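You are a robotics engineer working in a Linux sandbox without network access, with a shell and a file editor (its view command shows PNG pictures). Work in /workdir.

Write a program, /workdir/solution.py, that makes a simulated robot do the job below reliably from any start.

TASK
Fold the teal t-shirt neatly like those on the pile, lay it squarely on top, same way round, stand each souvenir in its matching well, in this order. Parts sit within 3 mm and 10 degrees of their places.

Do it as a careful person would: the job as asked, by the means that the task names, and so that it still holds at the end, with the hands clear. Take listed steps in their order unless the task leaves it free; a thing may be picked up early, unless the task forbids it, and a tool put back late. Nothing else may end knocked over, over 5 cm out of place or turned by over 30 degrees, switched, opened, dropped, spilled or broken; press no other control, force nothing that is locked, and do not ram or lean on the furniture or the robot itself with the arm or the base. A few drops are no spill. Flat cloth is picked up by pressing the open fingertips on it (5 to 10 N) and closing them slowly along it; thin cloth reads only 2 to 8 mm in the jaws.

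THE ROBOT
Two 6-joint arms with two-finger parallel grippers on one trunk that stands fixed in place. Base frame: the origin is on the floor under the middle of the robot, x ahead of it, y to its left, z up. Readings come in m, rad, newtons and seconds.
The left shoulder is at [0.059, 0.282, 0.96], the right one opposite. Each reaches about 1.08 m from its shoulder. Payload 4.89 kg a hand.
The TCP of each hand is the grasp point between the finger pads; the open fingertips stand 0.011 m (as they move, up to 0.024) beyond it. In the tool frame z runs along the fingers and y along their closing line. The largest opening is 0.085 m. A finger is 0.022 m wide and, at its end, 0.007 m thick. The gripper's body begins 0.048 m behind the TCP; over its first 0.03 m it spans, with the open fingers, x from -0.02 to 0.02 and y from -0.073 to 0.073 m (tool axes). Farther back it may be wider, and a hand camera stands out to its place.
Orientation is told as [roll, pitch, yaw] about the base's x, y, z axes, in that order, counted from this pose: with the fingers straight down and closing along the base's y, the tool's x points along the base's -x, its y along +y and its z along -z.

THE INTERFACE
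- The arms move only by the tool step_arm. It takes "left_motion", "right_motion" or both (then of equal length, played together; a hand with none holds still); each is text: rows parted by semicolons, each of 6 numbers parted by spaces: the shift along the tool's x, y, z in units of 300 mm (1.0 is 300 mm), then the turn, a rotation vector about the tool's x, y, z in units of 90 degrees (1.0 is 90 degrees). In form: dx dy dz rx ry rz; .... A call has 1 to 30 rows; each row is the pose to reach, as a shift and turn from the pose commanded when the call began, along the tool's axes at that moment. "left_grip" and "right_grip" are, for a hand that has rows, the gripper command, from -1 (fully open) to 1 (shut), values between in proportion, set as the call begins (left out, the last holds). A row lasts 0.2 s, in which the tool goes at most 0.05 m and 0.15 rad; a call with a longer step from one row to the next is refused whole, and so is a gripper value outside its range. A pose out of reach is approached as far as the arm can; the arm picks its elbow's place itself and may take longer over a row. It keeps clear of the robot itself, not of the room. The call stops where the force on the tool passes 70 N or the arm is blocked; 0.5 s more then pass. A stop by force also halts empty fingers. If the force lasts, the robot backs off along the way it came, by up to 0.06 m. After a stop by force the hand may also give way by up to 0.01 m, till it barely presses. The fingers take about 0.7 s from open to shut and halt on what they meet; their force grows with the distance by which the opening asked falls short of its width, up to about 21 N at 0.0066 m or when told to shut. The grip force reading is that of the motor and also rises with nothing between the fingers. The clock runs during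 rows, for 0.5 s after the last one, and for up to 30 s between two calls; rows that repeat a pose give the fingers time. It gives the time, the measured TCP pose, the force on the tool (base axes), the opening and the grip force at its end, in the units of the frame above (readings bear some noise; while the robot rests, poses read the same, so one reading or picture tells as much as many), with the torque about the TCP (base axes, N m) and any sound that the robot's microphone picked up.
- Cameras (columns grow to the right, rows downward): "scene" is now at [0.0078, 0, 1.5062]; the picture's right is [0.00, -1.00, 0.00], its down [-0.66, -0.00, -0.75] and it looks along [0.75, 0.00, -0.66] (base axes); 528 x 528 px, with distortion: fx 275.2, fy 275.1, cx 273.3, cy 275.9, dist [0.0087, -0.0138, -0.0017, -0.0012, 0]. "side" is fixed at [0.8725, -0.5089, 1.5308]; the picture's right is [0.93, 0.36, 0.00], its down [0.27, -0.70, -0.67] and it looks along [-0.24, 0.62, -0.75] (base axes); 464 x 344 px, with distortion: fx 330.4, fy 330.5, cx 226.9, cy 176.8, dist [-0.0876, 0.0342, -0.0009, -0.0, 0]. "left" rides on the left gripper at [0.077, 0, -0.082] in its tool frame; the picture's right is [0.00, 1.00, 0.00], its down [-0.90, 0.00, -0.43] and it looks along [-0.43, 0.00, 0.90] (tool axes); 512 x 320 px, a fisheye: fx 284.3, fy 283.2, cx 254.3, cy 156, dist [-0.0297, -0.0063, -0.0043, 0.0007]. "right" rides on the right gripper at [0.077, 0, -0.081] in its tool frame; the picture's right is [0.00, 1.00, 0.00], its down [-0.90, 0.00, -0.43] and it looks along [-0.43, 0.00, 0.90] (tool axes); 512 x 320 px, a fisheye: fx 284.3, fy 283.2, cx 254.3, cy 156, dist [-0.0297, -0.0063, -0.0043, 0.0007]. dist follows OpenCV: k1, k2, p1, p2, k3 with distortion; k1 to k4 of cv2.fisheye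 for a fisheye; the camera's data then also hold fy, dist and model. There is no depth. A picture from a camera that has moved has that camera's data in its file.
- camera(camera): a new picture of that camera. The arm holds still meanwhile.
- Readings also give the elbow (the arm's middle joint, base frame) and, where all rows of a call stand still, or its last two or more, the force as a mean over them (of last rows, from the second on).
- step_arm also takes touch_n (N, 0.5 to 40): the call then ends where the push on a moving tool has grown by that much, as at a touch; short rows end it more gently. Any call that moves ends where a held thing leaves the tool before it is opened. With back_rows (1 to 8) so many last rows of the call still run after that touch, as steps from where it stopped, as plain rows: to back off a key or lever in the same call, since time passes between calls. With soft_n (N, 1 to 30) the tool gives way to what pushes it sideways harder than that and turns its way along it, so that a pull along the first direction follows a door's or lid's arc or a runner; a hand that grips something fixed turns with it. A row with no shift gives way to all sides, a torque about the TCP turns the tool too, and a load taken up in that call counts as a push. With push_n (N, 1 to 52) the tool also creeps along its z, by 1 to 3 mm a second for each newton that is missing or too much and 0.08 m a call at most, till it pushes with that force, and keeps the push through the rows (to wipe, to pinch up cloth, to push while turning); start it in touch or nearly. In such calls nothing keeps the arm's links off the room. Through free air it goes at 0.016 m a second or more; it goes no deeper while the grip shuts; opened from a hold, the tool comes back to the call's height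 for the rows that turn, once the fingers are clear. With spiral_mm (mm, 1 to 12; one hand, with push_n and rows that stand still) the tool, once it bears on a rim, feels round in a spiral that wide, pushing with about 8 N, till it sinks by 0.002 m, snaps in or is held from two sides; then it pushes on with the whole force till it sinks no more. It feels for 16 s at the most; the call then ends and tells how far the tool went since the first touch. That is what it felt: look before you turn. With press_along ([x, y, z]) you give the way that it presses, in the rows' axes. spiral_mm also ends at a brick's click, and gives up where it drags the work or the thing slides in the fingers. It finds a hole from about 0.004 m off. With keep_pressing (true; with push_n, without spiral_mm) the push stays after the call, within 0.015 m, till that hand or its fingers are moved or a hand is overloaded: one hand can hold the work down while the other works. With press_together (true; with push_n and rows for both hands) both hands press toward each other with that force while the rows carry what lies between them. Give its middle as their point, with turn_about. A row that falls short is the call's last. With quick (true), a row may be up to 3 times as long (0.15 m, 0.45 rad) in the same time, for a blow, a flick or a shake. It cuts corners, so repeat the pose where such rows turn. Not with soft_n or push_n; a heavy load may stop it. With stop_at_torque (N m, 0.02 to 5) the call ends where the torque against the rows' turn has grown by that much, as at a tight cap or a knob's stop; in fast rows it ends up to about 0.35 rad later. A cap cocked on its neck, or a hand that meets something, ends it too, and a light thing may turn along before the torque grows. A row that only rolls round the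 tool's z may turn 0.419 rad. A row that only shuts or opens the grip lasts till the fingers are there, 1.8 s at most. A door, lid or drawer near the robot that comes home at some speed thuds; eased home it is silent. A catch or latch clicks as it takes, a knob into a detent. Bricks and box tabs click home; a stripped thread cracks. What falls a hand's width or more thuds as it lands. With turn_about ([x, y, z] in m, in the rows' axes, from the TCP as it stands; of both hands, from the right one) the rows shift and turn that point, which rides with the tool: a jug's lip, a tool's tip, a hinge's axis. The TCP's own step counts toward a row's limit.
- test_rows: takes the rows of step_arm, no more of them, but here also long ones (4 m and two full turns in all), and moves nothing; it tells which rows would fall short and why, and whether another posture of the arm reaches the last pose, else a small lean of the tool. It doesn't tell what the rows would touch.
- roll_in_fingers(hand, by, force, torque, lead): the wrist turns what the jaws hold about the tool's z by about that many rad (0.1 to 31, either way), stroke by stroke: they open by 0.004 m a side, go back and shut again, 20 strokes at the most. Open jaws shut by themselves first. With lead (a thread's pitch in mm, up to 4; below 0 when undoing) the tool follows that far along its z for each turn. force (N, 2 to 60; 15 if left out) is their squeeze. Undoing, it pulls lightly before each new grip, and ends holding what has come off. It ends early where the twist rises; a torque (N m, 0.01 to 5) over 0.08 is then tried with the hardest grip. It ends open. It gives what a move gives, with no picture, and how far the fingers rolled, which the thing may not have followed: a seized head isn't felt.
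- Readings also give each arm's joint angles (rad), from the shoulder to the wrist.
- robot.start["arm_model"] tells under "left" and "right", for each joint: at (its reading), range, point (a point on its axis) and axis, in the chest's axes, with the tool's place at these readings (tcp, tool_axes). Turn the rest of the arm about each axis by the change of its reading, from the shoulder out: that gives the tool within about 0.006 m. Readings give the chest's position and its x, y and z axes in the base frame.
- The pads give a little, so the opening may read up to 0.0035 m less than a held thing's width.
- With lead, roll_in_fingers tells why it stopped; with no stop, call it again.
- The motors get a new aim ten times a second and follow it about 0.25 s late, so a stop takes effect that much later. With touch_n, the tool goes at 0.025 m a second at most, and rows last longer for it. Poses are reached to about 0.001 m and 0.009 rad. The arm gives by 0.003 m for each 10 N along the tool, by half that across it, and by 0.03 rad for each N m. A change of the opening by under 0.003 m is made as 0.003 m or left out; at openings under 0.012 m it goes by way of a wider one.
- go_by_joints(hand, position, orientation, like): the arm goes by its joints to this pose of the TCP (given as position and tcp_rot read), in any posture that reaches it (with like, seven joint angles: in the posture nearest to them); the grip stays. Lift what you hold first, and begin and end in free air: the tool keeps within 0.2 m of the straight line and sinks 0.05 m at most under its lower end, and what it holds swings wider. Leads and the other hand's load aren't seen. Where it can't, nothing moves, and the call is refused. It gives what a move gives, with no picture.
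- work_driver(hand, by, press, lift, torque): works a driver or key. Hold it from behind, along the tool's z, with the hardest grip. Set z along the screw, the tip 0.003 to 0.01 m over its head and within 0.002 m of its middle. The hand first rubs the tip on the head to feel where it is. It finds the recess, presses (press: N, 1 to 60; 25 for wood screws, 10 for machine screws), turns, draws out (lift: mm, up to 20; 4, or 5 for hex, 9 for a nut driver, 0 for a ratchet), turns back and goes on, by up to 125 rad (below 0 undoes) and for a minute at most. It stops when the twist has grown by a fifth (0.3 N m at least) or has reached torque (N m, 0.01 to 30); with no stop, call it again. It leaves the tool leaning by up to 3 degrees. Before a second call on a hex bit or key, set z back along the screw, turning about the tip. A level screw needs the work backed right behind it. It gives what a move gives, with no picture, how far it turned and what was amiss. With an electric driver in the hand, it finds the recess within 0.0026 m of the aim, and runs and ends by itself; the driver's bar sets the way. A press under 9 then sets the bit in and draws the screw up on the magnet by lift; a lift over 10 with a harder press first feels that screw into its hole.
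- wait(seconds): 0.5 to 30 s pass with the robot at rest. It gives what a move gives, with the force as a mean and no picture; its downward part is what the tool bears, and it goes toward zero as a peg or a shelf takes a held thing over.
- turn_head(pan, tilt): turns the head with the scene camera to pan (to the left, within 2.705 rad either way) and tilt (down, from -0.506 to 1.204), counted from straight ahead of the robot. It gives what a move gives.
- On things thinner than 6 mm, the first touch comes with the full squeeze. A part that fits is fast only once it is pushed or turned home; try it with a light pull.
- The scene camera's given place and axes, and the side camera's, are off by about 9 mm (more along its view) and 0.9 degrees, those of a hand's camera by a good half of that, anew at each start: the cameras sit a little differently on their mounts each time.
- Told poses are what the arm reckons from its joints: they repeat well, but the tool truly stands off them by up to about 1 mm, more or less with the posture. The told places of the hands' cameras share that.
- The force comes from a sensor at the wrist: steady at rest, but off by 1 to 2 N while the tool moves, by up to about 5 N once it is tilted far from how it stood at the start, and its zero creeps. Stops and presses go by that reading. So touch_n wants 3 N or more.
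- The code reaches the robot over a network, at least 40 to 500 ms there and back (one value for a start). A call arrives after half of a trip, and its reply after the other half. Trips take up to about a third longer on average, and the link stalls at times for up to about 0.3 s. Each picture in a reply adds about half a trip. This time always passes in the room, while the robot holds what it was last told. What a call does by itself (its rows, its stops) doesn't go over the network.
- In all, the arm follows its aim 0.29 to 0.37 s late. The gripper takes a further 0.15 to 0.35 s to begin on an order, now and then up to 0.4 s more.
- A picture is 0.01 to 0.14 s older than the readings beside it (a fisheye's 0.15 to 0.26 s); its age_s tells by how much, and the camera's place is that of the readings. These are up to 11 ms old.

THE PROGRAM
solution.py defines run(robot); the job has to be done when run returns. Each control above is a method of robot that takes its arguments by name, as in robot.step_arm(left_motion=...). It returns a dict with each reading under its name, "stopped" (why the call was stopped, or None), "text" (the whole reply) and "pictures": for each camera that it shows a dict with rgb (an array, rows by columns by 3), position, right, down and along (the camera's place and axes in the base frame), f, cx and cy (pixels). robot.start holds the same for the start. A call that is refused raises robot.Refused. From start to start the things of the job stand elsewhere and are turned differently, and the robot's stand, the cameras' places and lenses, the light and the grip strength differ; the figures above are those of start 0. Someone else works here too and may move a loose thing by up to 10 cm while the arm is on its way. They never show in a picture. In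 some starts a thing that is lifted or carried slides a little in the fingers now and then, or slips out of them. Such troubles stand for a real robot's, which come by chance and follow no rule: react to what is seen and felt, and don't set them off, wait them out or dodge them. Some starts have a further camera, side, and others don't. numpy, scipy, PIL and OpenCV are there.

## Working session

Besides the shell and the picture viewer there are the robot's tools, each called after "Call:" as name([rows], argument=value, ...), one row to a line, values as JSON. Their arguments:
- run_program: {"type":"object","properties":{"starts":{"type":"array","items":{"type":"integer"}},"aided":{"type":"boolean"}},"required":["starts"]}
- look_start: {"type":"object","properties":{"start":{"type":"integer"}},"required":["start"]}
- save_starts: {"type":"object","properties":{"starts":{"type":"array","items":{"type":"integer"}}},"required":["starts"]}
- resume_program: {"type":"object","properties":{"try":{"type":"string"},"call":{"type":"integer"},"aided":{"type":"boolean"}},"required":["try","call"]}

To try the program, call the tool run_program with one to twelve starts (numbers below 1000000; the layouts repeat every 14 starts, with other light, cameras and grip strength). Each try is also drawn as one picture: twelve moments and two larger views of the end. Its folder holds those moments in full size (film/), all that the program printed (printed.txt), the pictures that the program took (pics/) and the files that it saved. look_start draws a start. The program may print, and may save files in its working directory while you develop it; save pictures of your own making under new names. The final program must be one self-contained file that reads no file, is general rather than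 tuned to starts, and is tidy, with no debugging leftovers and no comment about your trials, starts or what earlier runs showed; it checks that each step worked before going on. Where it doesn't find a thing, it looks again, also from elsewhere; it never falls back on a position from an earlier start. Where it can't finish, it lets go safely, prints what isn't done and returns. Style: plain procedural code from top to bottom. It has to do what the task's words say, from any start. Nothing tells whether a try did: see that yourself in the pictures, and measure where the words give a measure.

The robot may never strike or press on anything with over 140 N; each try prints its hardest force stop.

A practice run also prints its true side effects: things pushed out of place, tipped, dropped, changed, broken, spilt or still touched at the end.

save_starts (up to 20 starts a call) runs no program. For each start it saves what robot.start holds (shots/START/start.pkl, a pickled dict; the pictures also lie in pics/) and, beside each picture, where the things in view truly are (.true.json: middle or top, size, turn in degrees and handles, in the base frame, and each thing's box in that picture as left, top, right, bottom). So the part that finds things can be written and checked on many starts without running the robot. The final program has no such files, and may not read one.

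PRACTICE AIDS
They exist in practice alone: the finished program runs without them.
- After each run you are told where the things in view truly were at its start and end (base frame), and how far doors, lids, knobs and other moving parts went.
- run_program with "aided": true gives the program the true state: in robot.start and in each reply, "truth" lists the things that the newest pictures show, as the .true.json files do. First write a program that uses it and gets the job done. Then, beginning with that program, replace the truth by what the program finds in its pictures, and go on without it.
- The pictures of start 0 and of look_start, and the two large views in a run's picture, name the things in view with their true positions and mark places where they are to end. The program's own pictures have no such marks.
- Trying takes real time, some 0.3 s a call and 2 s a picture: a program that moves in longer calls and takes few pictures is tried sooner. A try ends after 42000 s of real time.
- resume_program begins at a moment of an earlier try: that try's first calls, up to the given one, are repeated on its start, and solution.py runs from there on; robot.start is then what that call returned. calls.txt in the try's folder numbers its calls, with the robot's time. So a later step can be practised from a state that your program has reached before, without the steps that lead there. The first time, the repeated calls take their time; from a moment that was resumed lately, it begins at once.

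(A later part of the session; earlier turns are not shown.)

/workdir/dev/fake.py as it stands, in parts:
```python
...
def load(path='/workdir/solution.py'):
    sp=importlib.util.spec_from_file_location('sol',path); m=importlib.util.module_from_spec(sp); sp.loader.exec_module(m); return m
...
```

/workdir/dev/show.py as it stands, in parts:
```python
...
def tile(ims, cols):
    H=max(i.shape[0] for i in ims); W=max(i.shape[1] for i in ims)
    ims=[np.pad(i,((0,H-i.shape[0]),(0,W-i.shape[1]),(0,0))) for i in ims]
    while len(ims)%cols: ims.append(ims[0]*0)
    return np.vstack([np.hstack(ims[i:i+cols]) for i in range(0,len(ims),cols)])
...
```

```bash
cd /workdir; cat dev/exp1.py dev/fold0.py dev/exp2.py dev/exp3.py
```

```text
VAR = {0: ('tent', 'push', 0.045, False), 1: ('sleeve', 'push', 0.045, False), 2: ('tent', 'pos', 0.045, False), 3: ('sleeve', 'pos', 0.045, False), 4: ('tent', 'push', 0.045, True),
       5: ('sleeve', 'push', 0.045, True), 6: ('tent', 'push', 0.06, False), 7: ('shoulder', 'push', 0.06, False), 8: ('tent', 'pos', 0.03, False), 9: ('sleeve', 'push', 0.03, False), 10: ('shoulder', 'pos', 0.045, True), 11: ('tent', 'pos', 0.06, True)}
LP = [0.5346, 0.6668, 0.5821, 0.556, 0.683, 0.5193, 0.5957, 0.5092, 0.6646, 0.629, 0.5397, 0.6048]
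def lay(w, length, away, near):
    x0, x1 = (near + 0.0, near + length) if away else (min(near + length, 1.02), min(near + length, 1.02) - length)
    mid = lambda s: both(x0 + (x1 - x0) * s, TABLE + 0.025 + length * (1 - s), w, 0.5, -1.3 + 1.0 * s if not away else -0.6)
    move(chain(both(x0, TABLE + length + 0.06, w, 0.5, -1.35 if not away else -0.7)), v=0.2, hold=5)
    corners('hanging'); status('hanging')
    move(chain(mid(0), mid(0.5), mid(1)), v=0.24); status('laid')
    grip({h: 0.06 for h in HANDS}, rows=3)
    move({h: [(ceiling(h, *S['cmd'][h], 0.86), None), (A(0.72, -SG[h] * 0.3 - 0.04, 1.08), down(SG[h] * 0.5, -0.1))] for h in HANDS}, v=0.3, w=1.0, quick=True)
    C, p = corners('laid'); shot('left', 'laid'); shot('right', 'laid')
    return C
def run(robot):
    init(robot)
    k = int(np.argmin(np.abs(np.array(LP) - robot.start['left_position'][0]))); var, mode, opening, across = VAR[k]
    print(k, VAR[k])
    try: job(robot, var, mode, opening, across)
    except Exception as e:
        import traceback; log(traceback.format_exc()); print('FAILED', repr(e))
def job(robot, var, mode, opening, across):
    near, left = table_edges(robot.start['pictures']['scene']); log('table', near, left)
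    move({h: (A(0.72, -SG[h] * 0.25 + 0.03 * (h == 'left') - 0.2 * (h == 'right'), 1.0), down(0)) for h in HANDS}, v=0.3, w=1, quick=True)
    shot('left', 'survey'); shot('right', 'survey')
    move({'left': (A(0.74, 0.03, 0.98), down(-0.2, -0.1))}, v=0.3, w=1, quick=True); shot('left', 'survey')
    clear(near, left)
    travel('left', A(0.6, 0.35, 1.0), down(0))
    call('turn_head', pan=0, tilt=0.6)
    C, p = corners('cleared'); c = np.array(truth()['centre']); P = c + (C[3] - c) * 0.3
    R = lean('right', A(P[0], P[1], 0.85), 0.1)
    travel('right', A(P[0], P[1], 0.86), R, grips={'right': 0.06}); shot('right', 'heap')
    move({'right': (A(P[0], P[1], 0.778), R)}, v=0.15); status('down')
    grip({'right': 0}, rows=6); status('heap')
    if not held('right'): raise RuntimeError('missed heap')
    move({'right': [(A(P[0] - 0.04, P[1], 0.95), down(0.3, -0.6)), (A(0.66, -0.1, 1.25), down(0.6, -0.9)), (A(0.6, 0, 1.4), down(0.7, -0.9))], 'left': [(None, None), (None, None), (A(0.5, 0.33, 1.1), down(-1.0, -1.0))]}, v=0.24)
    i, d = take_lowest('left')
    hand_over('left', 1.55)
    j, L = take_lowest('right'); log('pair', i, j, L)
    w = L + 0.03
    move(both(0.75, 1.15, w, 1.0, -0.6), v=0.24, hold=3); status('stretched')
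    C, p = corners('diag'); shot('left', 'diag'); shot('right', 'diag')
    if {i, j} not in ({0, 2}, {1, 3}): raise RuntimeError('not diagonal')
    hemh = 'left' if i < 2 else 'right'; a = min(i, j); b = 1 - a; s2 = 5 - max(i, j)
    if var == 'tent':
        e = np.sign(C[s2, 0] - C[b, 0]); hB = 1.15 - C[b, 2]; log('side', e, hB)
        x0 = 0.85 if e > 0 else 0.7
        move(chain(both(x0, 1.12, w, 1.0, -0.6), both(x0, TABLE + 0.32, w, 1.0, -0.6), both(x0 - e * 0.08, TABLE + hB + 0.03, w, 1.0, -0.6), both(x0 - e * 0.14, TABLE + hB + 0.015, w, 1.0, -0.6)), v=0.2)
        corners('tent'); shot('left', 'tent')
        move(chain(both(x0 - e * 0.14, TABLE + hB - 0.015, w, 1.0, -0.6), both(x0 - e * 0.14 + e * (hB - 0.05), TABLE + 0.04, w, 0.8, -0.5)), v=0.2)
        o = OT[hemh]
        grip({o: 0.06}, rows=3); move({o: (ceiling(o, *S['cmd'][o], 0.95), None)}, v=0.24)
        C, p = corners('tentlaid'); shot(o, 'tentlaid')
        inward = unit((unit((C[a] - C[b]) * [1, 1, 0]) + unit((S['cmd'][o][0] - C[b]) * [1, 1, 0])))
        P = C[b] + inward * (0.012 if not across else 0.025)
        pinch({o: (P, pinch_yaw(o, P, inward, across))}, opening, mode=mode)
        right_has = a if hemh == 'right' else b
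    else:
        move(chain(both(0.62, 1.12, w, 1.0, -0.6), both(0.62, TABLE + 0.31, w, 1.0, -0.6), both(0.9, TABLE + 0.035, w, 0.6, -0.3)), v=0.2)
        keep = OT[hemh] if var == 'sleeve' else None
        rel = [h for h in HANDS if h != keep]
        grip({h: 0.06 for h in rel}, rows=3); move({h: (A(0.72, S['cmd'][h][0][1], 1.0), None) for h in rel}, v=0.24)
        C, p = corners('diaglaid'); shot(hemh, 'diaglaid')
        if var == 'sleeve':
            inward = unit(unit((C[4] - C[s2]) * [1, 1, 0]) + unit((C[a] - C[s2]) * [1, 1, 0]) * 0.6)
            P = C[s2] + inward * (0.012 if not across else 0.025)
            pinch({hemh: (P, pinch_yaw(hemh, P, inward, across))}, opening, mode=mode); w = 0.5
        else:
            tg = {}
            for h, s in ((hemh, s2), (OT[hemh], max(i, j))):
                inward = unit((C[a] + C[b]) / 2 * [1, 1, 0] - C[4] * [1, 1, 0]); inward = unit((C[a] - C[4]) * [1, 1, 0])
                P = C[4] + (C[s] - C[4]) * 0.6
                tg[h] = (P, pinch_yaw(h, P, inward, across))
            pinch(tg, opening, mode=mode); w = np.linalg.norm((tg['left'][0] - tg['right'][0])[:2]) - 0.005
        move(chain(both(0.75, 1.0, w, 0.7, -0.5)), v=0.24)
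        C = lay(w, 0.36 if var == 'sleeve' else 0.4, True, near + 0.04)
        tg = {}
        for h, n in ((('left', 0), ('right', 1)) if C[0, 1] > C[1, 1] else (('left', 1), ('right', 0))):
            inward = unit(unit((C[1 - n] - C[n]) * [1, 1, 0]) + unit((C[4] - (C[0] + C[1]) / 2) * [1, 1, 0]))
            P = C[n] + inward * (0.012 if not across else 0.025)
            tg[h] = (P, pinch_yaw(h, P, inward, across))
            if h == 'right': right_has = n
        pinch(tg, opening, mode=mode)
    log('right has', right_has)
    move(chain(both(0.75, 1.05, 0.28, 0.6, -0.5), both(0.8, 1.28, 0.295, 0.6, -1.0)), v=0.24, hold=3); corners('hemhem'); status('hemhem')
    C = lay(0.295, 0.46, False, near + 0.02)
    print('done')

# ---- folding helpers
UP = A(0, 0, 1)
def tipz(w): return 0.024 - 0.013 * (w / 0.085) ** 2
def at(tip, R, w=0.0): return (np.asarray(tip) - R[:, 2] * tipz(w), R)
def leaned(h, tip, close, toward=None, least=0.0, sign=None):
    """tool closing along `close`, leaning about it as little as reach allows"""
    close = unit(close); out = np.cross(close, UP)
    rad = unit(A(tip[0] - 0.06, tip[1] + 0.42 * SG[h], 0))
    if out @ rad < 0: close, out = -close, -out
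    for t in np.radians(np.arange(0, 50, 3)):
        R = frame(-UP * np.cos(t) + out * np.sin(t), close)
        if t >= least and feasible(h, at(tip + UP * 0.05, R)[0], R, 0.803): return R
    return R
def go(tg, z=0.85, grips=None):
    way = {}
    for h, (p, R) in tg.items():
        a = S['cmd'][h]; up = (ceiling(h, *a, z), a[1]); top = (ceiling(h, p, R, z), R)
        way[h] = [up] + route(h, up, top) + [(p, R)]
    return move(way, v=0.3, w=1.0, quick=True, grips=grips)
def nip(tg, opening=0.045, tag='', z=TABLE + 0.001):
    poses = {h: at(A(P[0], P[1], z + 0.011 * np.hypot(*R[:2, 2])), R, opening) for h, (P, R) in tg.items()}
    go({h: (p + UP * 0.04, R) for h, (p, R) in poses.items()}, grips={h: opening for h in tg})
    for h in tg: shot(h, tag + 'pre')
    move(poses, v=0.1); status(tag + 'down')
    grip({h: 0 for h in tg}, rows=6); status(tag + 'nipped')
    for h in tg: shot(h, tag + 'nip')
def look(tag, away=True):
    if away: go({h: (A(0.70, -0.02 - SG[h] * 0.2, 1.02), frame(A(-0.25, SG[h] * -0.1, -1), A(0, -1, 0) * 0 + A(0.0, 1, 0)) @ rotv([0, 0, 0])) for h in HANDS})
    for c in ('scene', 'left', 'right', 'side'):
        if c != 'side' or S['side']: shot(c, tag)
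    log('truth', tag, truth())
def views(tag):
    for c in ('scene', 'side'):
        if c != 'side' or S['side']: shot(c, tag)
PILE = {1: dict(centre=[0.859, -0.572, 0.771], yaw=-82), 2: dict(centre=[0.84, -0.519, 0.771], yaw=-115), 3: dict(centre=[0.861, -0.637, 0.771], yaw=-72)}
def run(robot):
    init(robot); t = robot.start['t']
    S['side'] = True
    try: shot('side')
    except Exception: S['side'] = False
    var = 1 if t < 150 else 2 if t < 180 else 3
    try: job(var)
    except Exception as e:
        import traceback; log(traceback.format_exc()); print('FAILED', repr(e))
def roll_in(R, h, a, lat): return rotv(np.cross(UP, lat * -SG[h]) * a) @ R
def job(var):
    shot('scene'); T = truth(); neck = np.array(T['neck']) * [1, 1, 0]
    y0 = {1: -0.021, 2: -0.018, 3: -0.052}[var]
    N = A(neck[0] + 0.012, y0, TABLE); lat = A(0, 1, 0); dn = A(-1, 0, 0)
    def P(l, a, z=0.0): return N + lat * l + dn * a + UP * z
    half = 0.165 if var == 1 else 0.172
    def side(al, l0, tag, F=0.098, op=0.045):
        Rs = {h: leaned(h, P(-SG[h] * l0, al), lat, least=0.15) for h in HANDS}
        nip({h: (P(-SG[h] * l0, al), Rs[h]) for h in HANDS}, op, tag)
        r = l0 - F; way = {h: [] for h in HANDS}
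        for h in HANDS:
            for s in (0.15, 0.35, 0.55, 0.75, 0.92):
                tip = P(-SG[h] * (F + r * np.cos(np.pi * s)), al, 0.004 + 0.85 * r * np.sin(np.pi * s))
                way[h].append(at(tip, roll_in(Rs[h], h, 0.55 * min(1, s / 0.75), lat)))
        move({h: w[:3] for h, w in way.items()}, v=0.12); views(tag + 'mid'); status('mid')
        move({h: w[3:] for h, w in way.items()}, v=0.1); views(tag + 'end'); status('end')
        for h in HANDS: shot(h, tag + 'end')
        grip({h: 0.025 for h in HANDS}, rows=2)
        move({h: (S['cmd'][h][0] + UP * 0.05, None) for h in HANDS}, v=0.15)
        look(tag + 'done')
    if var == 1:
        side(0.13, half + 0.008, 'slv'); side(0.41, half - 0.005, 'hem')
    elif var == 2:
        side(0.23, half - 0.003, 'pit'); side(0.41, half - 0.005, 'hem')
    else:
        side(0.10, half + 0.004, 'slv'); side(0.38, half - 0.005, 'hem')
    if var != 2:
        a0, a1 = 0.05, 0.435
    else:
        a0, a1 = 0.42, 0.06
    Rs = {}
    for h in HANDS:
        p = P(-SG[h] * 0.092, min(a0, a1)); rad = unit(A(p[0] - 0.06, p[1] + 0.42 * SG[h], 0))
        Rs[h] = leaned(h, p, np.cross(UP, rad), least=0.2)
    nip({h: (P(-SG[h] * 0.092, a0), Rs[h]) for h in HANDS}, 0.055, 'half')
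    way = {h: [] for h in HANDS}; r = (a1 - a0) / 2
    for h in HANDS:
        for s in (0.1, 0.25, 0.4, 0.55, 0.7, 0.85, 0.96):
            tip = P(-SG[h] * 0.088, a0 + r * (1 - np.cos(np.pi * s)), 0.006 + 0.75 * abs(r) * np.sin(np.pi * s))
            p, R = at(tip, Rs[h])
            way[h].append((ceiling(h, A(p[0], p[1], 0.77), R, p[2]), R))
    move({h: w[:4] for h, w in way.items()}, v=0.18); views('halfmid'); status('mid')
    for h in HANDS: shot(h, 'halfmid')
    move({h: w[4:] for h, w in way.items()}, v=0.15); views('halfend'); status('end')
    grip({h: 0.03 for h in HANDS}, rows=2)
    move({h: (ceiling(h, *S['cmd'][h], 0.84), None) for h in HANDS}, v=0.15)
    look('halfdone')
    # transfer by the fold edge
    inward = dn if var != 2 else -dn
    E = P(0, (a0 + a1) / 2) + inward * 0.012
    R = down(np.pi / 2)
    go({'left': (A(0.55, 0.35, 1.05), down(0))})
    nip({'right': (E, R)}, 0.065, 'edge')
    h = 'right'
    move({h: [at(E + inward * 0.02 + UP * 0.08, R), at(E + (inward * 0.1 if var != 2 else 0) + UP * 0.2, R), at(A(0.7, -0.06, 1.03), R)]}, v=0.2); status('lifted'); views('lifted'); shot(h, 'lifted')
    pile = PILE[var]; log(pile)
    c = np.array(pile['centre']) * [1, 1, 0]; d = heading(np.radians(pile['yaw'] + 90))
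    ang = np.arctan2(d[1], d[0])
    R1 = down(ang - np.pi / 2) if var != 2 else down(ang - np.pi / 2)
    def tilt(a): return rotv(np.cross(d, UP) * a) @ R1
    top = 0.781
    move({h: [at(A(0.75, -0.25, 1.05), down(0.3)), at(A(0.78, -0.4, 1.07), down(-0.8)), at(c + UP * 1.07, tilt(0.3)), at(c + d * 0.15 + UP * 1.05, tilt(0.55))]}, v=0.22, w=0.7); status('over'); views('over')
    move({h: [at(c + d * 0.15 + UP * (top + 0.205), tilt(0.55)), at(c + d * 0.05 + UP * (top + 0.16), tilt(0.45))]}, v=0.15); views('lay1'); shot(h, 'lay1')
    move({h: [at(c - d * 0.05 + UP * (top + 0.08), tilt(0.4)), at(c - d * 0.105 + UP * (top + 0.012), tilt(0.4))]}, v=0.15); views('lay2'); shot(h, 'lay2'); status('laid')
    grip({h: 0.05}, rows=2)
    move({h: [(S['cmd'][h][0] - d * 0.03 + UP * 0.06, None), (c + UP * 1.0 - d * 0.12, None), (None, down(ang, 0.15))]}, v=0.22, w=0.7)
    look('final', False)
def piles(tag):
    r = call('camera', camera='right'); S['n'] += 1
    pickle.dump(dict(r['pictures']['right'], truth=r['truth']), open('s%03d_%s_right.pkl' % (S['n'], tag), 'wb'))
    t = [t for t in r['truth'] if t['name'].startswith('folded')]; log(tag, [(x['centre'], x['yaw'], x['tilt']) for x in t]); return t
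def run(robot):
    init(robot); h = 'right'
    move({h: (A(0.72, -0.55, 1.0), down(0, -0.25))}, v=0.3, w=1, quick=True)
    t = piles('first')[0]; c = np.array(t['centre']) * [1, 1, 0]; d = heading(np.radians(t['yaw'] + 90)); l = np.cross(UP, d)
    R = leaned(h, c - l * 0.14 + UP * 0.75, d)
    go({h: at(c - l * 0.145 + UP * 0.748, R, 0.085)}); status('beside'); shot(h, 'beside')
    r = move({h: at(c - l * 0.09 + UP * 0.748, R, 0.085)}, v=0.05, touch_n=15); status('pushed'); shot(h, 'pushed')
    move({h: [(S['cmd'][h][0] - l * 0.02, None), (A(0.72, -0.55, 1.0), down(0, -0.25))]}, v=0.3, w=1, quick=True)
    t = piles('after')[0]; c = np.array(t['centre']) * [1, 1, 0]
    R = leaned(h, c - d * 0.05 + UP * 0.8, l)
    go({h: at(c - d * 0.05 + UP * 0.795, R, 0.085)})
    r = move({h: at(c - d * 0.05 + UP * 0.765, R, 0.085)}, v=0.05, touch_n=8); status('top')
    move({h: (S['cmd'][h][0] - d * 0.04, None)}, v=0.05, push_n=8); status('dragged')
    move({h: [(S['cmd'][h][0] + UP * 0.04, None), (A(0.72, -0.55, 1.0), down(0, -0.25))]}, v=0.3, w=1, quick=True)
    piles('after2')
```

```bash
cd /workdir; cat dev/fake.py dev/t3.py dev/t5.py dev/t6.py dev/show.py dev/top.py; ls runs/006_start0 runs/009_start8
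```

```text
"""Kinematic stand-in for the robot: checks rows and reach only."""
import sys, pickle, json, numpy as np, importlib.util, os
from scipy.spatial.transform import Rotation as Ro
def load(path='/workdir/solution.py'):
    sp=importlib.util.spec_from_file_location('sol',path); m=importlib.util.module_from_spec(sp); sp.loader.exec_module(m); return m
class Fake:
    class Refused(Exception): pass
    def __init__(s,m,k):
        s.m=m; s.start=pickle.load(open(f'/workdir/shots/{k}/start.pkl','rb')); s.start['truth']=json.load(open(f'/workdir/shots/{k}/pics/000_scene.true.json'))['things']
        s.r=dict(s.start); s.r['text']=''; s.pose={h:(np.array(s.start[h+'_position']),m.rotm(s.start[h+'_tcp_rot'])) for h in('left','right')}; s.bad=[]
    def step_arm(s,**kw):
        r=dict(s.r); n=0
        for h in('left','right'):
            if h+'_motion' not in kw: continue
            rows=np.array([[float(x) for x in row.split()] for row in kw[h+'_motion'].split(';')]); n=len(rows); assert n<=30
            p0,R0=s.pose[h]; last=(p0,R0); k=3 if kw.get('quick') else 1
            for row in rows:
                p=p0+R0@row[:3]*0.3; R=R0@Ro.from_rotvec(row[3:]*np.pi/2).as_matrix()
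                assert np.linalg.norm(p-last[0])<=0.0501*k and Ro.from_matrix(last[1].T@R).magnitude()<=0.1501*k,(h,row)
                last=(p,R); d,q=s.m.ik(h,p,R)
                if d>0.8165 or abs(q[5])>3.04 or not 0.1<q[4]<3.0 or not -1.15<q[3]<4.76: s.bad.append((round(r['t'],1),h,np.round(p,3).tolist(),round(d,3),np.round(q,2).tolist()))
            s.pose[h]=last; r[h+'_position']=last[0].tolist(); r[h+'_tcp_rot']=Ro.from_matrix(last[1]@s.m.R0).as_euler('xyz').tolist()
            if h+'_grip' in kw: r[h+'_grip_width']=max(0.003,(1-kw[h+'_grip'])/2*0.085)
        r['t']=r['t']+n*0.2+0.7; s.r=r; return r
    def turn_head(s,**k): return s.r
    def camera(s,camera): return dict(pictures=s.start['pictures'],truth=s.start['truth'])
import sys,os; sys.path.insert(0,'/workdir/dev'); from fake import *
os.makedirs('/tmp/f',exist_ok=True); os.chdir('/tmp/f')
for k,t,nx in ((4,143,1.01),(6,166,1.0),(5,194,1.007)):
    m=load(); f=Fake(m,k); f.start['t']=t; f.r['t']=t
    for q in f.start['truth']:
        if q['name']=='teal t-shirt': q['neck']=[nx,0,0.74]
    m.run(f); print(k,f.r['t']-t,len(f.bad)); print(*f.bad[:6],sep='\n')
import sys,glob,pickle; sys.path.insert(0,'/workdir/dev')
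from lib import *; from show import tile
def chroma(rgb):
    L=np.log(cv2.GaussianBlur(rgb.astype(np.float32),(0,0),0.8)+6)
    return np.dstack([L[...,0]-L[...,1],L[...,2]-L[...,1],L[...,1]])
def tablecol(p,C):
    m=(C[...,1]<-0.3)&(C[...,1]>-0.85)&(C[...,0]>-0.05)&(C[...,0]<0.3)&(C[...,2]>4.2)
    return np.median(C[m],0) if m.sum()>500 else None
cols={'cube':(255,200,0),'house':(255,0,0),'tower':(160,0,255),'pawn':(255,255,255),'vase':(255,120,0),'stand':(150,100,60),'t-shirt':(0,200,200),'table':(0,160,0)}
can=np.zeros((900,900,3),np.uint8); st={k:[] for k in cols}; tc=[]
rng=np.random.default_rng(0)
for f in sorted(glob.glob('/workdir/runs/006_start*/s*.pkl')):
    if not any(s in f for s in ('hover','survey','heap')): continue
    p=pickle.load(open(f,'rb')); C=chroma(p['rgb']); t0=tablecol(p,C)
    if t0 is None: continue
    tc.append(t0)
    for t in p['truth']:
        n=t['name'].split()[-1]
        if n not in cols: continue
        r={'stand':0.04,'t-shirt':0.03}.get(n,0.006)
        X=A(*t['centre'])+rng.uniform(-1,1,(25,3))*[r,r,0.004]
        if np.linalg.norm(X[0]-p['position'])>(0.24 if r<0.01 else 0.4): continue
        uv=project(p,X).round().astype(int); ok=(uv[:,0]>3)&(uv[:,0]<508)&(uv[:,1]>3)&(uv[:,1]<200)
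        st[n]+=list(C[uv[ok,1],uv[ok,0]]-t0)
    X=np.c_[rng.uniform(0.6,1.2,40),rng.uniform(-0.8,0.4,40),np.full(40,0.74)]
    uv=project(p,X).round().astype(int); ok=(uv[:,0]>3)&(uv[:,0]<508)&(uv[:,1]>3)&(uv[:,1]<190)
    st['table']+=list(C[uv[ok,1],uv[ok,0]]-t0)
for n,v in st.items():
    v=np.array(v); print(n,len(v),np.round(np.percentile(v,[10,50,90],axis=0).T,2).tolist())
    for a,b,c in v[rng.permutation(len(v))[:1500]]: cv2.circle(can,(int(400+a*300),int(450-b*300)),1,cols[n],-1)
for g in np.arange(-1.5,1.6,0.5):
    cv2.line(can,(int(400+g*300),0),(int(400+g*300),900),(60,60,60)); cv2.line(can,(0,int(450-g*300)),(900,int(450-g*300)),(60,60,60))
print(np.round(np.percentile(tc,[0,10,50,90,100],axis=0).T,2))
cv2.imwrite('/workdir/v/a.png',can[...,::-1])
import sys,glob,pickle; sys.path.insert(0,'/workdir/dev')
from lib import *; from show import tile
ims=[]
for k in (0,2,3,4):
  for f in sorted(glob.glob(f'/workdir/runs/006_start{k}/s00[12]_survey*.pkl')):
    p=pickle.load(open(f,'rb')); h='left' if 'left' in f else 'right'; P,R=meas(h,p['state']); w=p['state'][h+'_grip_width']
    print(k,h,w,np.round(R.T@(p['position']-P),4),np.round(R.T@p['along'],4),p['f'],p['cx'],p['cy'])
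    for s in (-1,1):
        box=np.array([(x,s*(w/2+y),z) for x in (-.011,.011) for y in (0,.007) for z in (.011,-.02)])
        uv=project(p,P+box@R.T); c=np.round(project(p,P+R@A(0,s*0.046,0.0))); o=c-[45,45]
        im=cv2.resize(p['rgb'][int(o[1]):int(o[1])+90,int(o[0]):int(o[0])+90],None,fx=5,fy=5,interpolation=cv2.INTER_CUBIC)
        im=(255*(im/255.)**0.7).astype(np.uint8)
        for q in uv: cv2.circle(im,tuple(int(x) for x in (q-o+0.5)*5),3,(255,0,0),-1)
        ims.append(im)
cv2.imwrite('/workdir/v/a.png',tile(ims[:12],4)[...,::-1])
import sys, glob, pickle, cv2, numpy as np, os
def tile(ims, cols):
    H=max(i.shape[0] for i in ims); W=max(i.shape[1] for i in ims)
    ims=[np.pad(i,((0,H-i.shape[0]),(0,W-i.shape[1]),(0,0))) for i in ims]
    while len(ims)%cols: ims.append(ims[0]*0)
    return np.vstack([np.hstack(ims[i:i+cols]) for i in range(0,len(ims),cols)])
if __name__=='__main__':
    d=sorted(glob.glob('/workdir/runs/*'))[-1] if sys.argv[1]=='last' else glob.glob('/workdir/runs/%s*'%sys.argv[1])[0]
    pat=sys.argv[2] if len(sys.argv)>2 else ''
    cols=int(sys.argv[3]) if len(sys.argv)>3 else 3
    sc=float(sys.argv[4]) if len(sys.argv)>4 else 1
    ims=[]
    import re
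    for f in sorted(glob.glob(d+'/s[0-9]*.pkl')):
        if not re.search(pat,os.path.basename(f)): continue
        p=pickle.load(open(f,'rb')); im=p['rgb']
        if im.shape[0]==528: im=im[92:436]
        im=cv2.resize(im,None,fx=sc,fy=sc,interpolation=cv2.INTER_CUBIC if sc>1 else cv2.INTER_AREA)
        cv2.putText(im,os.path.basename(f)[:-4],(3,14),0,0.5,(255,0,0),1); ims.append(im)
    cv2.imwrite('/workdir/v/a.png',tile(ims,cols)[...,::-1]); print(d,len(ims))
import sys,glob,pickle,re,os; sys.path.insert(0,'/workdir/dev')
from lib import *; from show import tile
def top(p,box,res,z,label=''):
    im=ortho(p,box,res,z).copy()
    for y in np.arange(np.ceil(box[2]*20)/20,box[3],0.05):
        u=int((box[3]-y)/res); cv2.line(im,(u,0),(u,6),(255,0,0),1)
        if round(y*20)%2==0: cv2.putText(im,'%.1f'%y,(u-10,18),0,0.35,(255,0,0),1)
    for x in np.arange(np.ceil(box[0]*20)/20,box[1],0.05):
        v=int((box[1]-x)/res); cv2.line(im,(0,v),(6,v),(255,0,0),1)
        if round(x*20)%2==0: cv2.putText(im,'%.1f'%x,(8,v+4),0,0.35,(255,0,0),1)
    cv2.putText(im,label,(5,im.shape[0]-6),0,0.45,(255,0,0),1)
    return im
if __name__=='__main__':
    ims=[]; box=eval(sys.argv[3]); res=float(sys.argv[4]); cols=int(sys.argv[5]); z=float(sys.argv[6]) if len(sys.argv)>6 else 0.745
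    for r in sys.argv[1].split(','):
      for d in sorted(glob.glob('/workdir/runs/%s'%r)):
        for f in sorted(glob.glob(d+'/s[0-9]*.pkl')):
            if re.search(sys.argv[2],os.path.basename(f)): ims.append(top(pickle.load(open(f,'rb')),box,res,z,d.split('start')[-1]+' '+os.path.basename(f)[:-4]))
    cv2.imwrite('/workdir/v/a.png',tile(ims,cols)[...,::-1]); print(len(ims))
runs/006_start0:
calls.txt
film
film.png
log.txt
pics
printed.txt
s001_survey_left.pkl
s002_survey_right.pkl
s003_survey_left.pkl
s004_hover_stand_left.pkl
s005_held_stand_left.pkl
s006_hover_cube_left.pkl
s007_held_cube_left.pkl
s008_hover_pawn_left.pkl
s009_held_pawn_left.pkl
s010_hover_house_left.pkl
s011_held_house_left.pkl
s012_hover_vase_left.pkl
s013_held_vase_left.pkl
s014_cleared_scene.pkl
s015_heap_right.pkl
s016_hang_scene.pkl
s017_tipa_left.pkl
s018_tipb_left.pkl
s019_hang2_scene.pkl
s020_tipc_left.pkl
s021_hang_scene.pkl
s022_tipa_right.pkl
s023_tipb_right.pkl
s024_hang2_scene.pkl
s025_tipc_right.pkl
s026_diag_scene.pkl
s027_diag_left.pkl
s028_diag_right.pkl
s029_tent_scene.pkl
s030_tent_left.pkl
s031_tentlaid_scene.pkl
s032_tentlaid_left.pkl
s033_prepinch_left.pkl
s034_pinched_left.pkl
s035_raised_left.pkl
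s036_hemhem_scene.pkl
s037_hanging_scene.pkl
s038_laid_scene.pkl
s039_laid_left.pkl
s040_laid_right.pkl
solution.py

runs/009_start8:
calls.txt
film
film.png
log.txt
pics
printed.txt
s001_first_right.pkl
s002_beside_right.pkl
s003_pushed_right.pkl
s004_after_right.pkl
s005_after2_right.pkl
solution.py
```

View /workdir/start0/pics/000_scene.png

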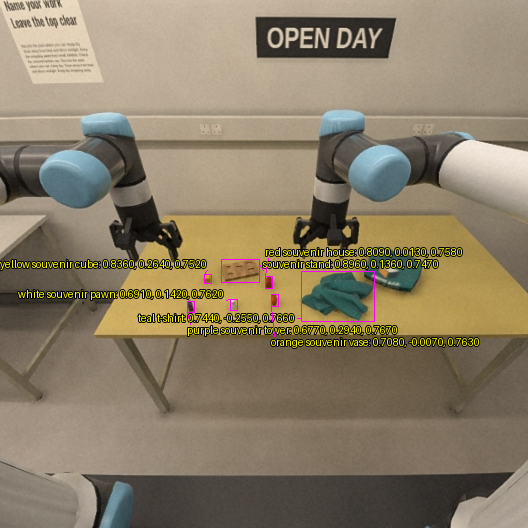

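```bash
cd /workdir
cat > dev/multi.py <<'E'
import sys,glob,pickle,re,os; sys.path.insert(0,'/workdir/dev')
import cv2,numpy as np; from show import tile
ims=[]; sc=float(sys.argv[4]) if len(sys.argv)>4 else 1
crop=eval(sys.argv[5]) if len(sys.argv)>5 else (92,436,0,528)
for r in sys.argv[1].split(','):
  for d in sorted(glob.glob('/workdir/runs/%s'%r),key=lambda d:(d.split('_start')[0],int(d.split('start')[-1]))):
    for f in sorted(glob.glob(d+'/s[0-9]*.pkl')):
        if not re.search(sys.argv[2],os.path.basename(f)): continue
        im=pickle.load(open(f,'rb'))['rgb']
        if im.shape[0]==528: im=im[crop[0]:crop[1],crop[2]:crop[3]]
        im=cv2.resize(im,None,fx=sc,fy=sc,interpolation=cv2.INTER_CUBIC if sc>1 else cv2.INTER_AREA)
        cv2.putText(im,d.split('start')[-1]+' '+os.path.basename(f)[:-4],(3,12),0,0.42,(255,0,0),1); ims.append(im)
cv2.imwrite('/workdir/v/a.png',tile(ims,int(sys.argv[3]))[...,::-1]); print(len(ims))
E
python3 dev/multi.py 006_start0,006_start2,006_start4,006_start6,006_start8,006_start11 '(diag|tent|tentlaid|hemhem|_laid)_scene' 5 1.2 '(130,400,130,400)'
```

```text
30
```

View /workdir/v/a.png

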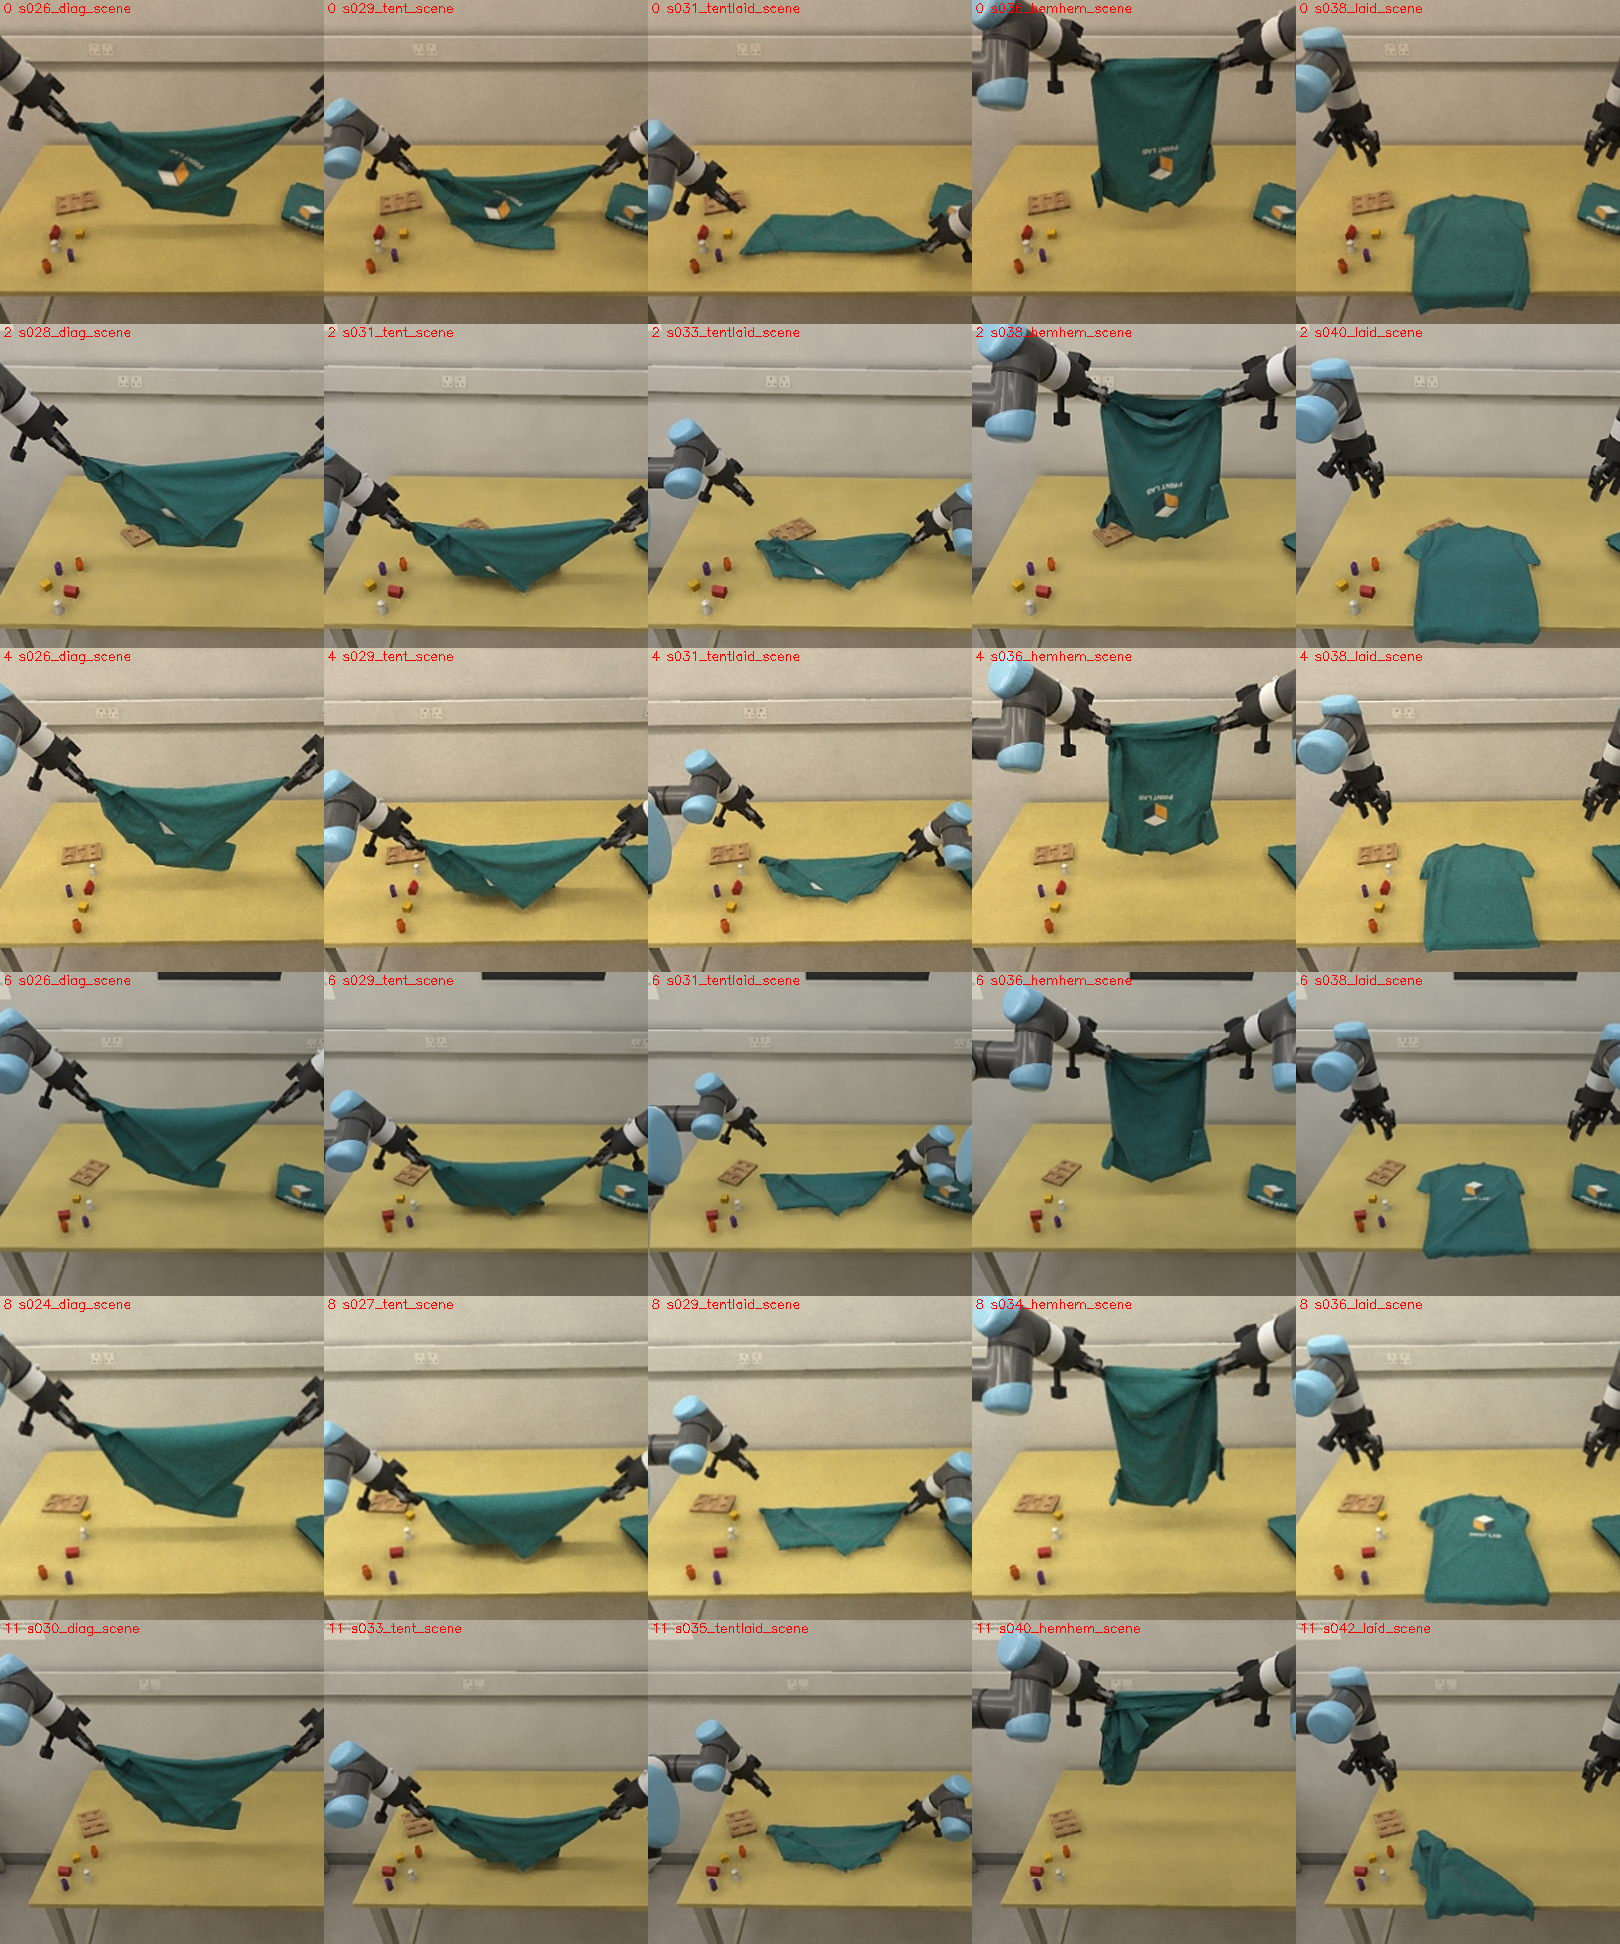

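```bash
cd /workdir; python3 dev/multi.py 006_start1,006_start3,006_start5,006_start9,006_start7,006_start10 '(diaglaid|hanging|hemhem|_laid)_scene' 6 1.0 '(130,400,130,400)'
```

```text
19
```

View /workdir/v/a.png

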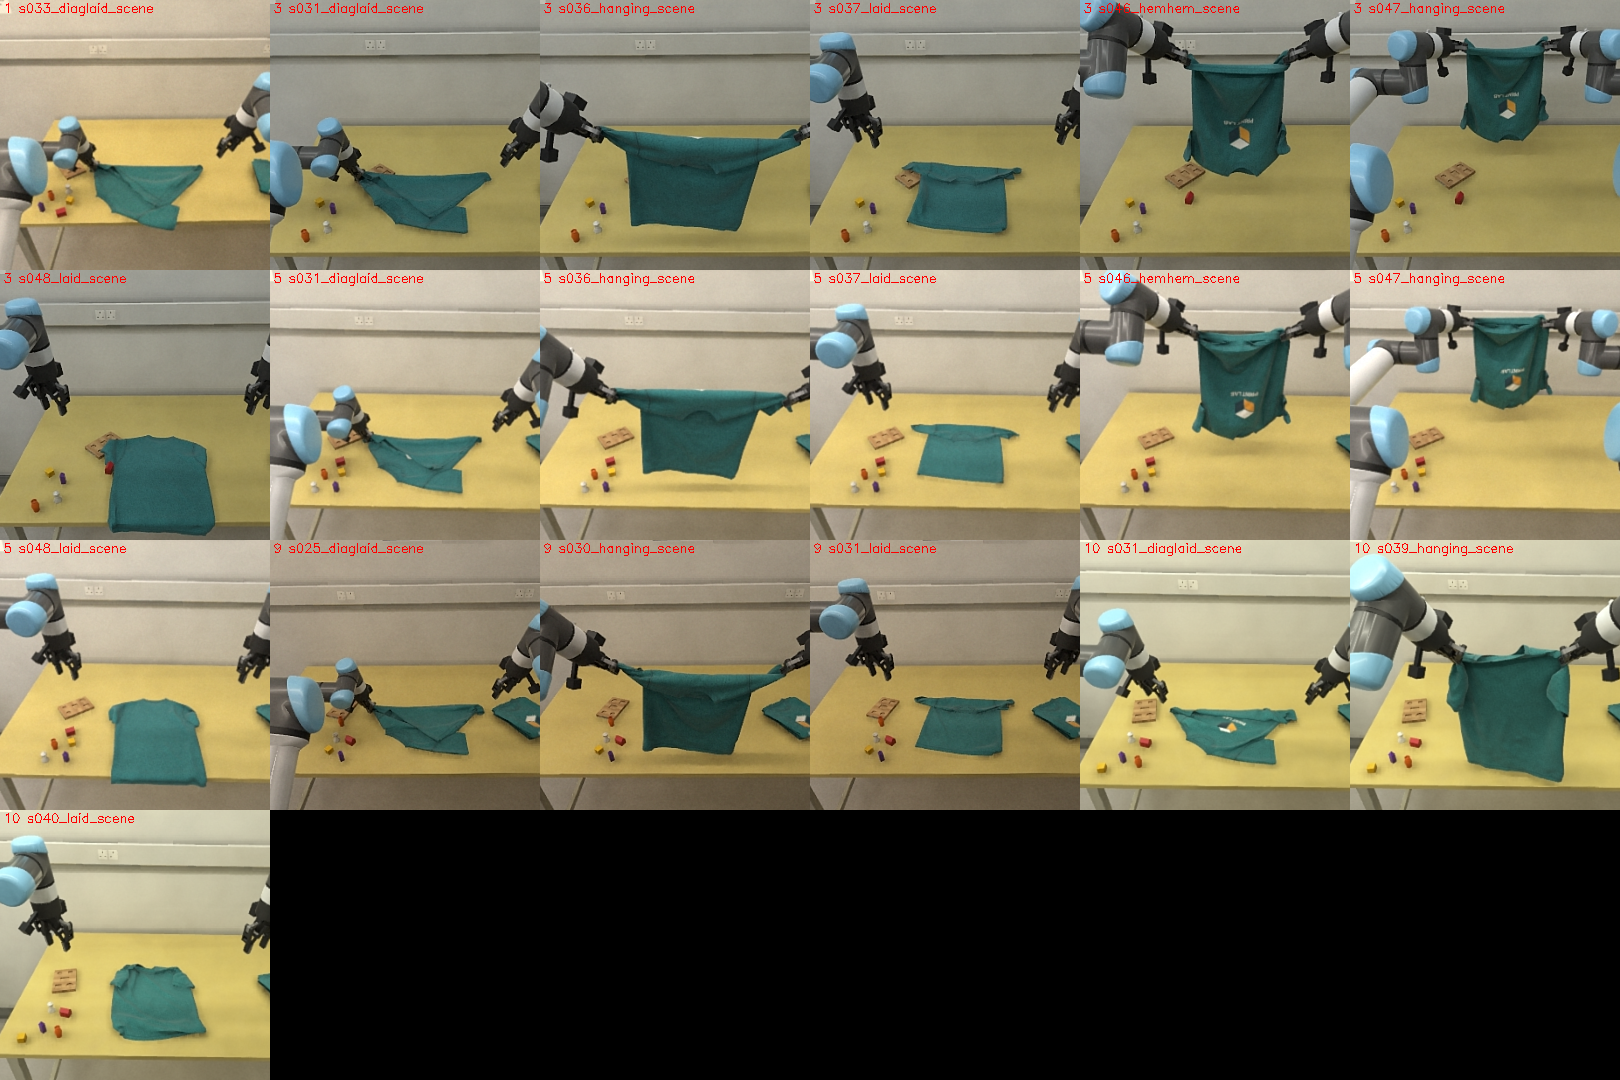

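```bash
cd /workdir; ls runs/007_start4 runs/008_start6 | tr '\n' ' '; python3 dev/multi.py 007_start4,008_start6 '(mid|end|done|lifted|lay1|lay2|final)_scene' 7 0.9 '(180,430,130,430)'
```

```text
runs/007_start4: calls.txt film film.png log.txt pics printed.txt s001_side.pkl s002_scene.pkl s003_slvpre_left.pkl s004_slvpre_right.pkl s005_slvnip_left.pkl s006_slvnip_right.pkl s007_slvmid_scene.pkl s008_slvmid_side.pkl s009_slvend_scene.pkl s010_slvend_side.pkl s011_slvend_left.pkl s012_slvend_right.pkl s013_slvdone_scene.pkl s014_slvdone_left.pkl s015_slvdone_right.pkl s016_slvdone_side.pkl s017_hempre_left.pkl s018_hempre_right.pkl s019_hemnip_left.pkl s020_hemnip_right.pkl s021_hemmid_scene.pkl s022_hemmid_side.pkl s023_hemend_scene.pkl s024_hemend_side.pkl s025_hemend_left.pkl s026_hemend_right.pkl s027_hemdone_scene.pkl s028_hemdone_left.pkl s029_hemdone_right.pkl s030_hemdone_side.pkl s031_halfpre_left.pkl s032_halfpre_right.pkl s033_halfnip_left.pkl s034_halfnip_right.pkl s035_halfmid_scene.pkl s036_halfmid_side.pkl s037_halfmid_left.pkl s038_halfmid_right.pkl s039_halfend_scene.pkl s040_halfend_side.pkl s041_halfdone_scene.pkl s042_halfdone_left.pkl s043_halfdone_right.pkl s044_halfdone_side.pkl s045_edgepre_right.pkl s046_edgenip_right.pkl s047_lifted_scene.pkl s048_lifted_side.pkl s049_lifted_right.pkl s050_over_scene.pkl s051_over_side.pkl s052_lay1_scene.pkl s053_lay1_side.pkl s054_lay1_right.pkl s055_lay2_scene.pkl s056_lay2_side.pkl s057_lay2_right.pkl s058_final_scene.pkl s059_final_left.pkl s060_final_right.pkl s061_final_side.pkl solution.py  runs/008_start6: calls.txt film film.png log.txt pics printed.txt s001_side.pkl s002_scene.pkl s003_pitpre_left.pkl s004_pitpre_right.pkl s005_pitnip_left.pkl s006_pitnip_right.pkl s007_pitmid_scene.pkl s008_pitmid_side.pkl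 s009_pitend_scene.pkl s010_pitend_side.pkl s011_pitend_left.pkl s012_pitend_right.pkl s013_pitdone_scene.pkl s014_pitdone_left.pkl s015_pitdone_right.pkl s016_pitdone_side.pkl s017_hempre_left.pkl s018_hempre_right.pkl s019_hemnip_left.pkl s020_hemnip_right.pkl s021_hemmid_scene.pkl s022_hemmid_side.pkl s023_hemend_scene.pkl s024_hemend_side.pkl s025_hemend_left.pkl s026_hemend_right.pkl s027_hemdone_scene.pkl s028_hemdone_left.pkl s029_hemdone_right.pkl s030_hemdone_side.pkl s031_halfpre_left.pkl s032_halfpre_right.pkl s033_halfnip_left.pkl s034_halfnip_right.pkl s035_halfmid_scene.pkl s036_halfmid_side.pkl s037_halfmid_left.pkl s038_halfmid_right.pkl s039_halfend_scene.pkl s040_halfend_side.pkl s041_halfdone_scene.pkl s042_halfdone_left.pkl s043_halfdone_right.pkl s044_halfdone_side.pkl s045_edgepre_right.pkl s046_edgenip_right.pkl s047_lifted_scene.pkl s048_lifted_side.pkl s049_lifted_right.pkl s050_over_scene.pkl s051_over_side.pkl s052_lay1_scene.pkl s053_lay1_side.pkl s054_lay1_right.pkl s055_lay2_scene.pkl s056_lay2_side.pkl s057_lay2_right.pkl s058_final_scene.pkl s059_final_left.pkl s060_final_right.pkl s061_final_side.pkl solution.py 26
```

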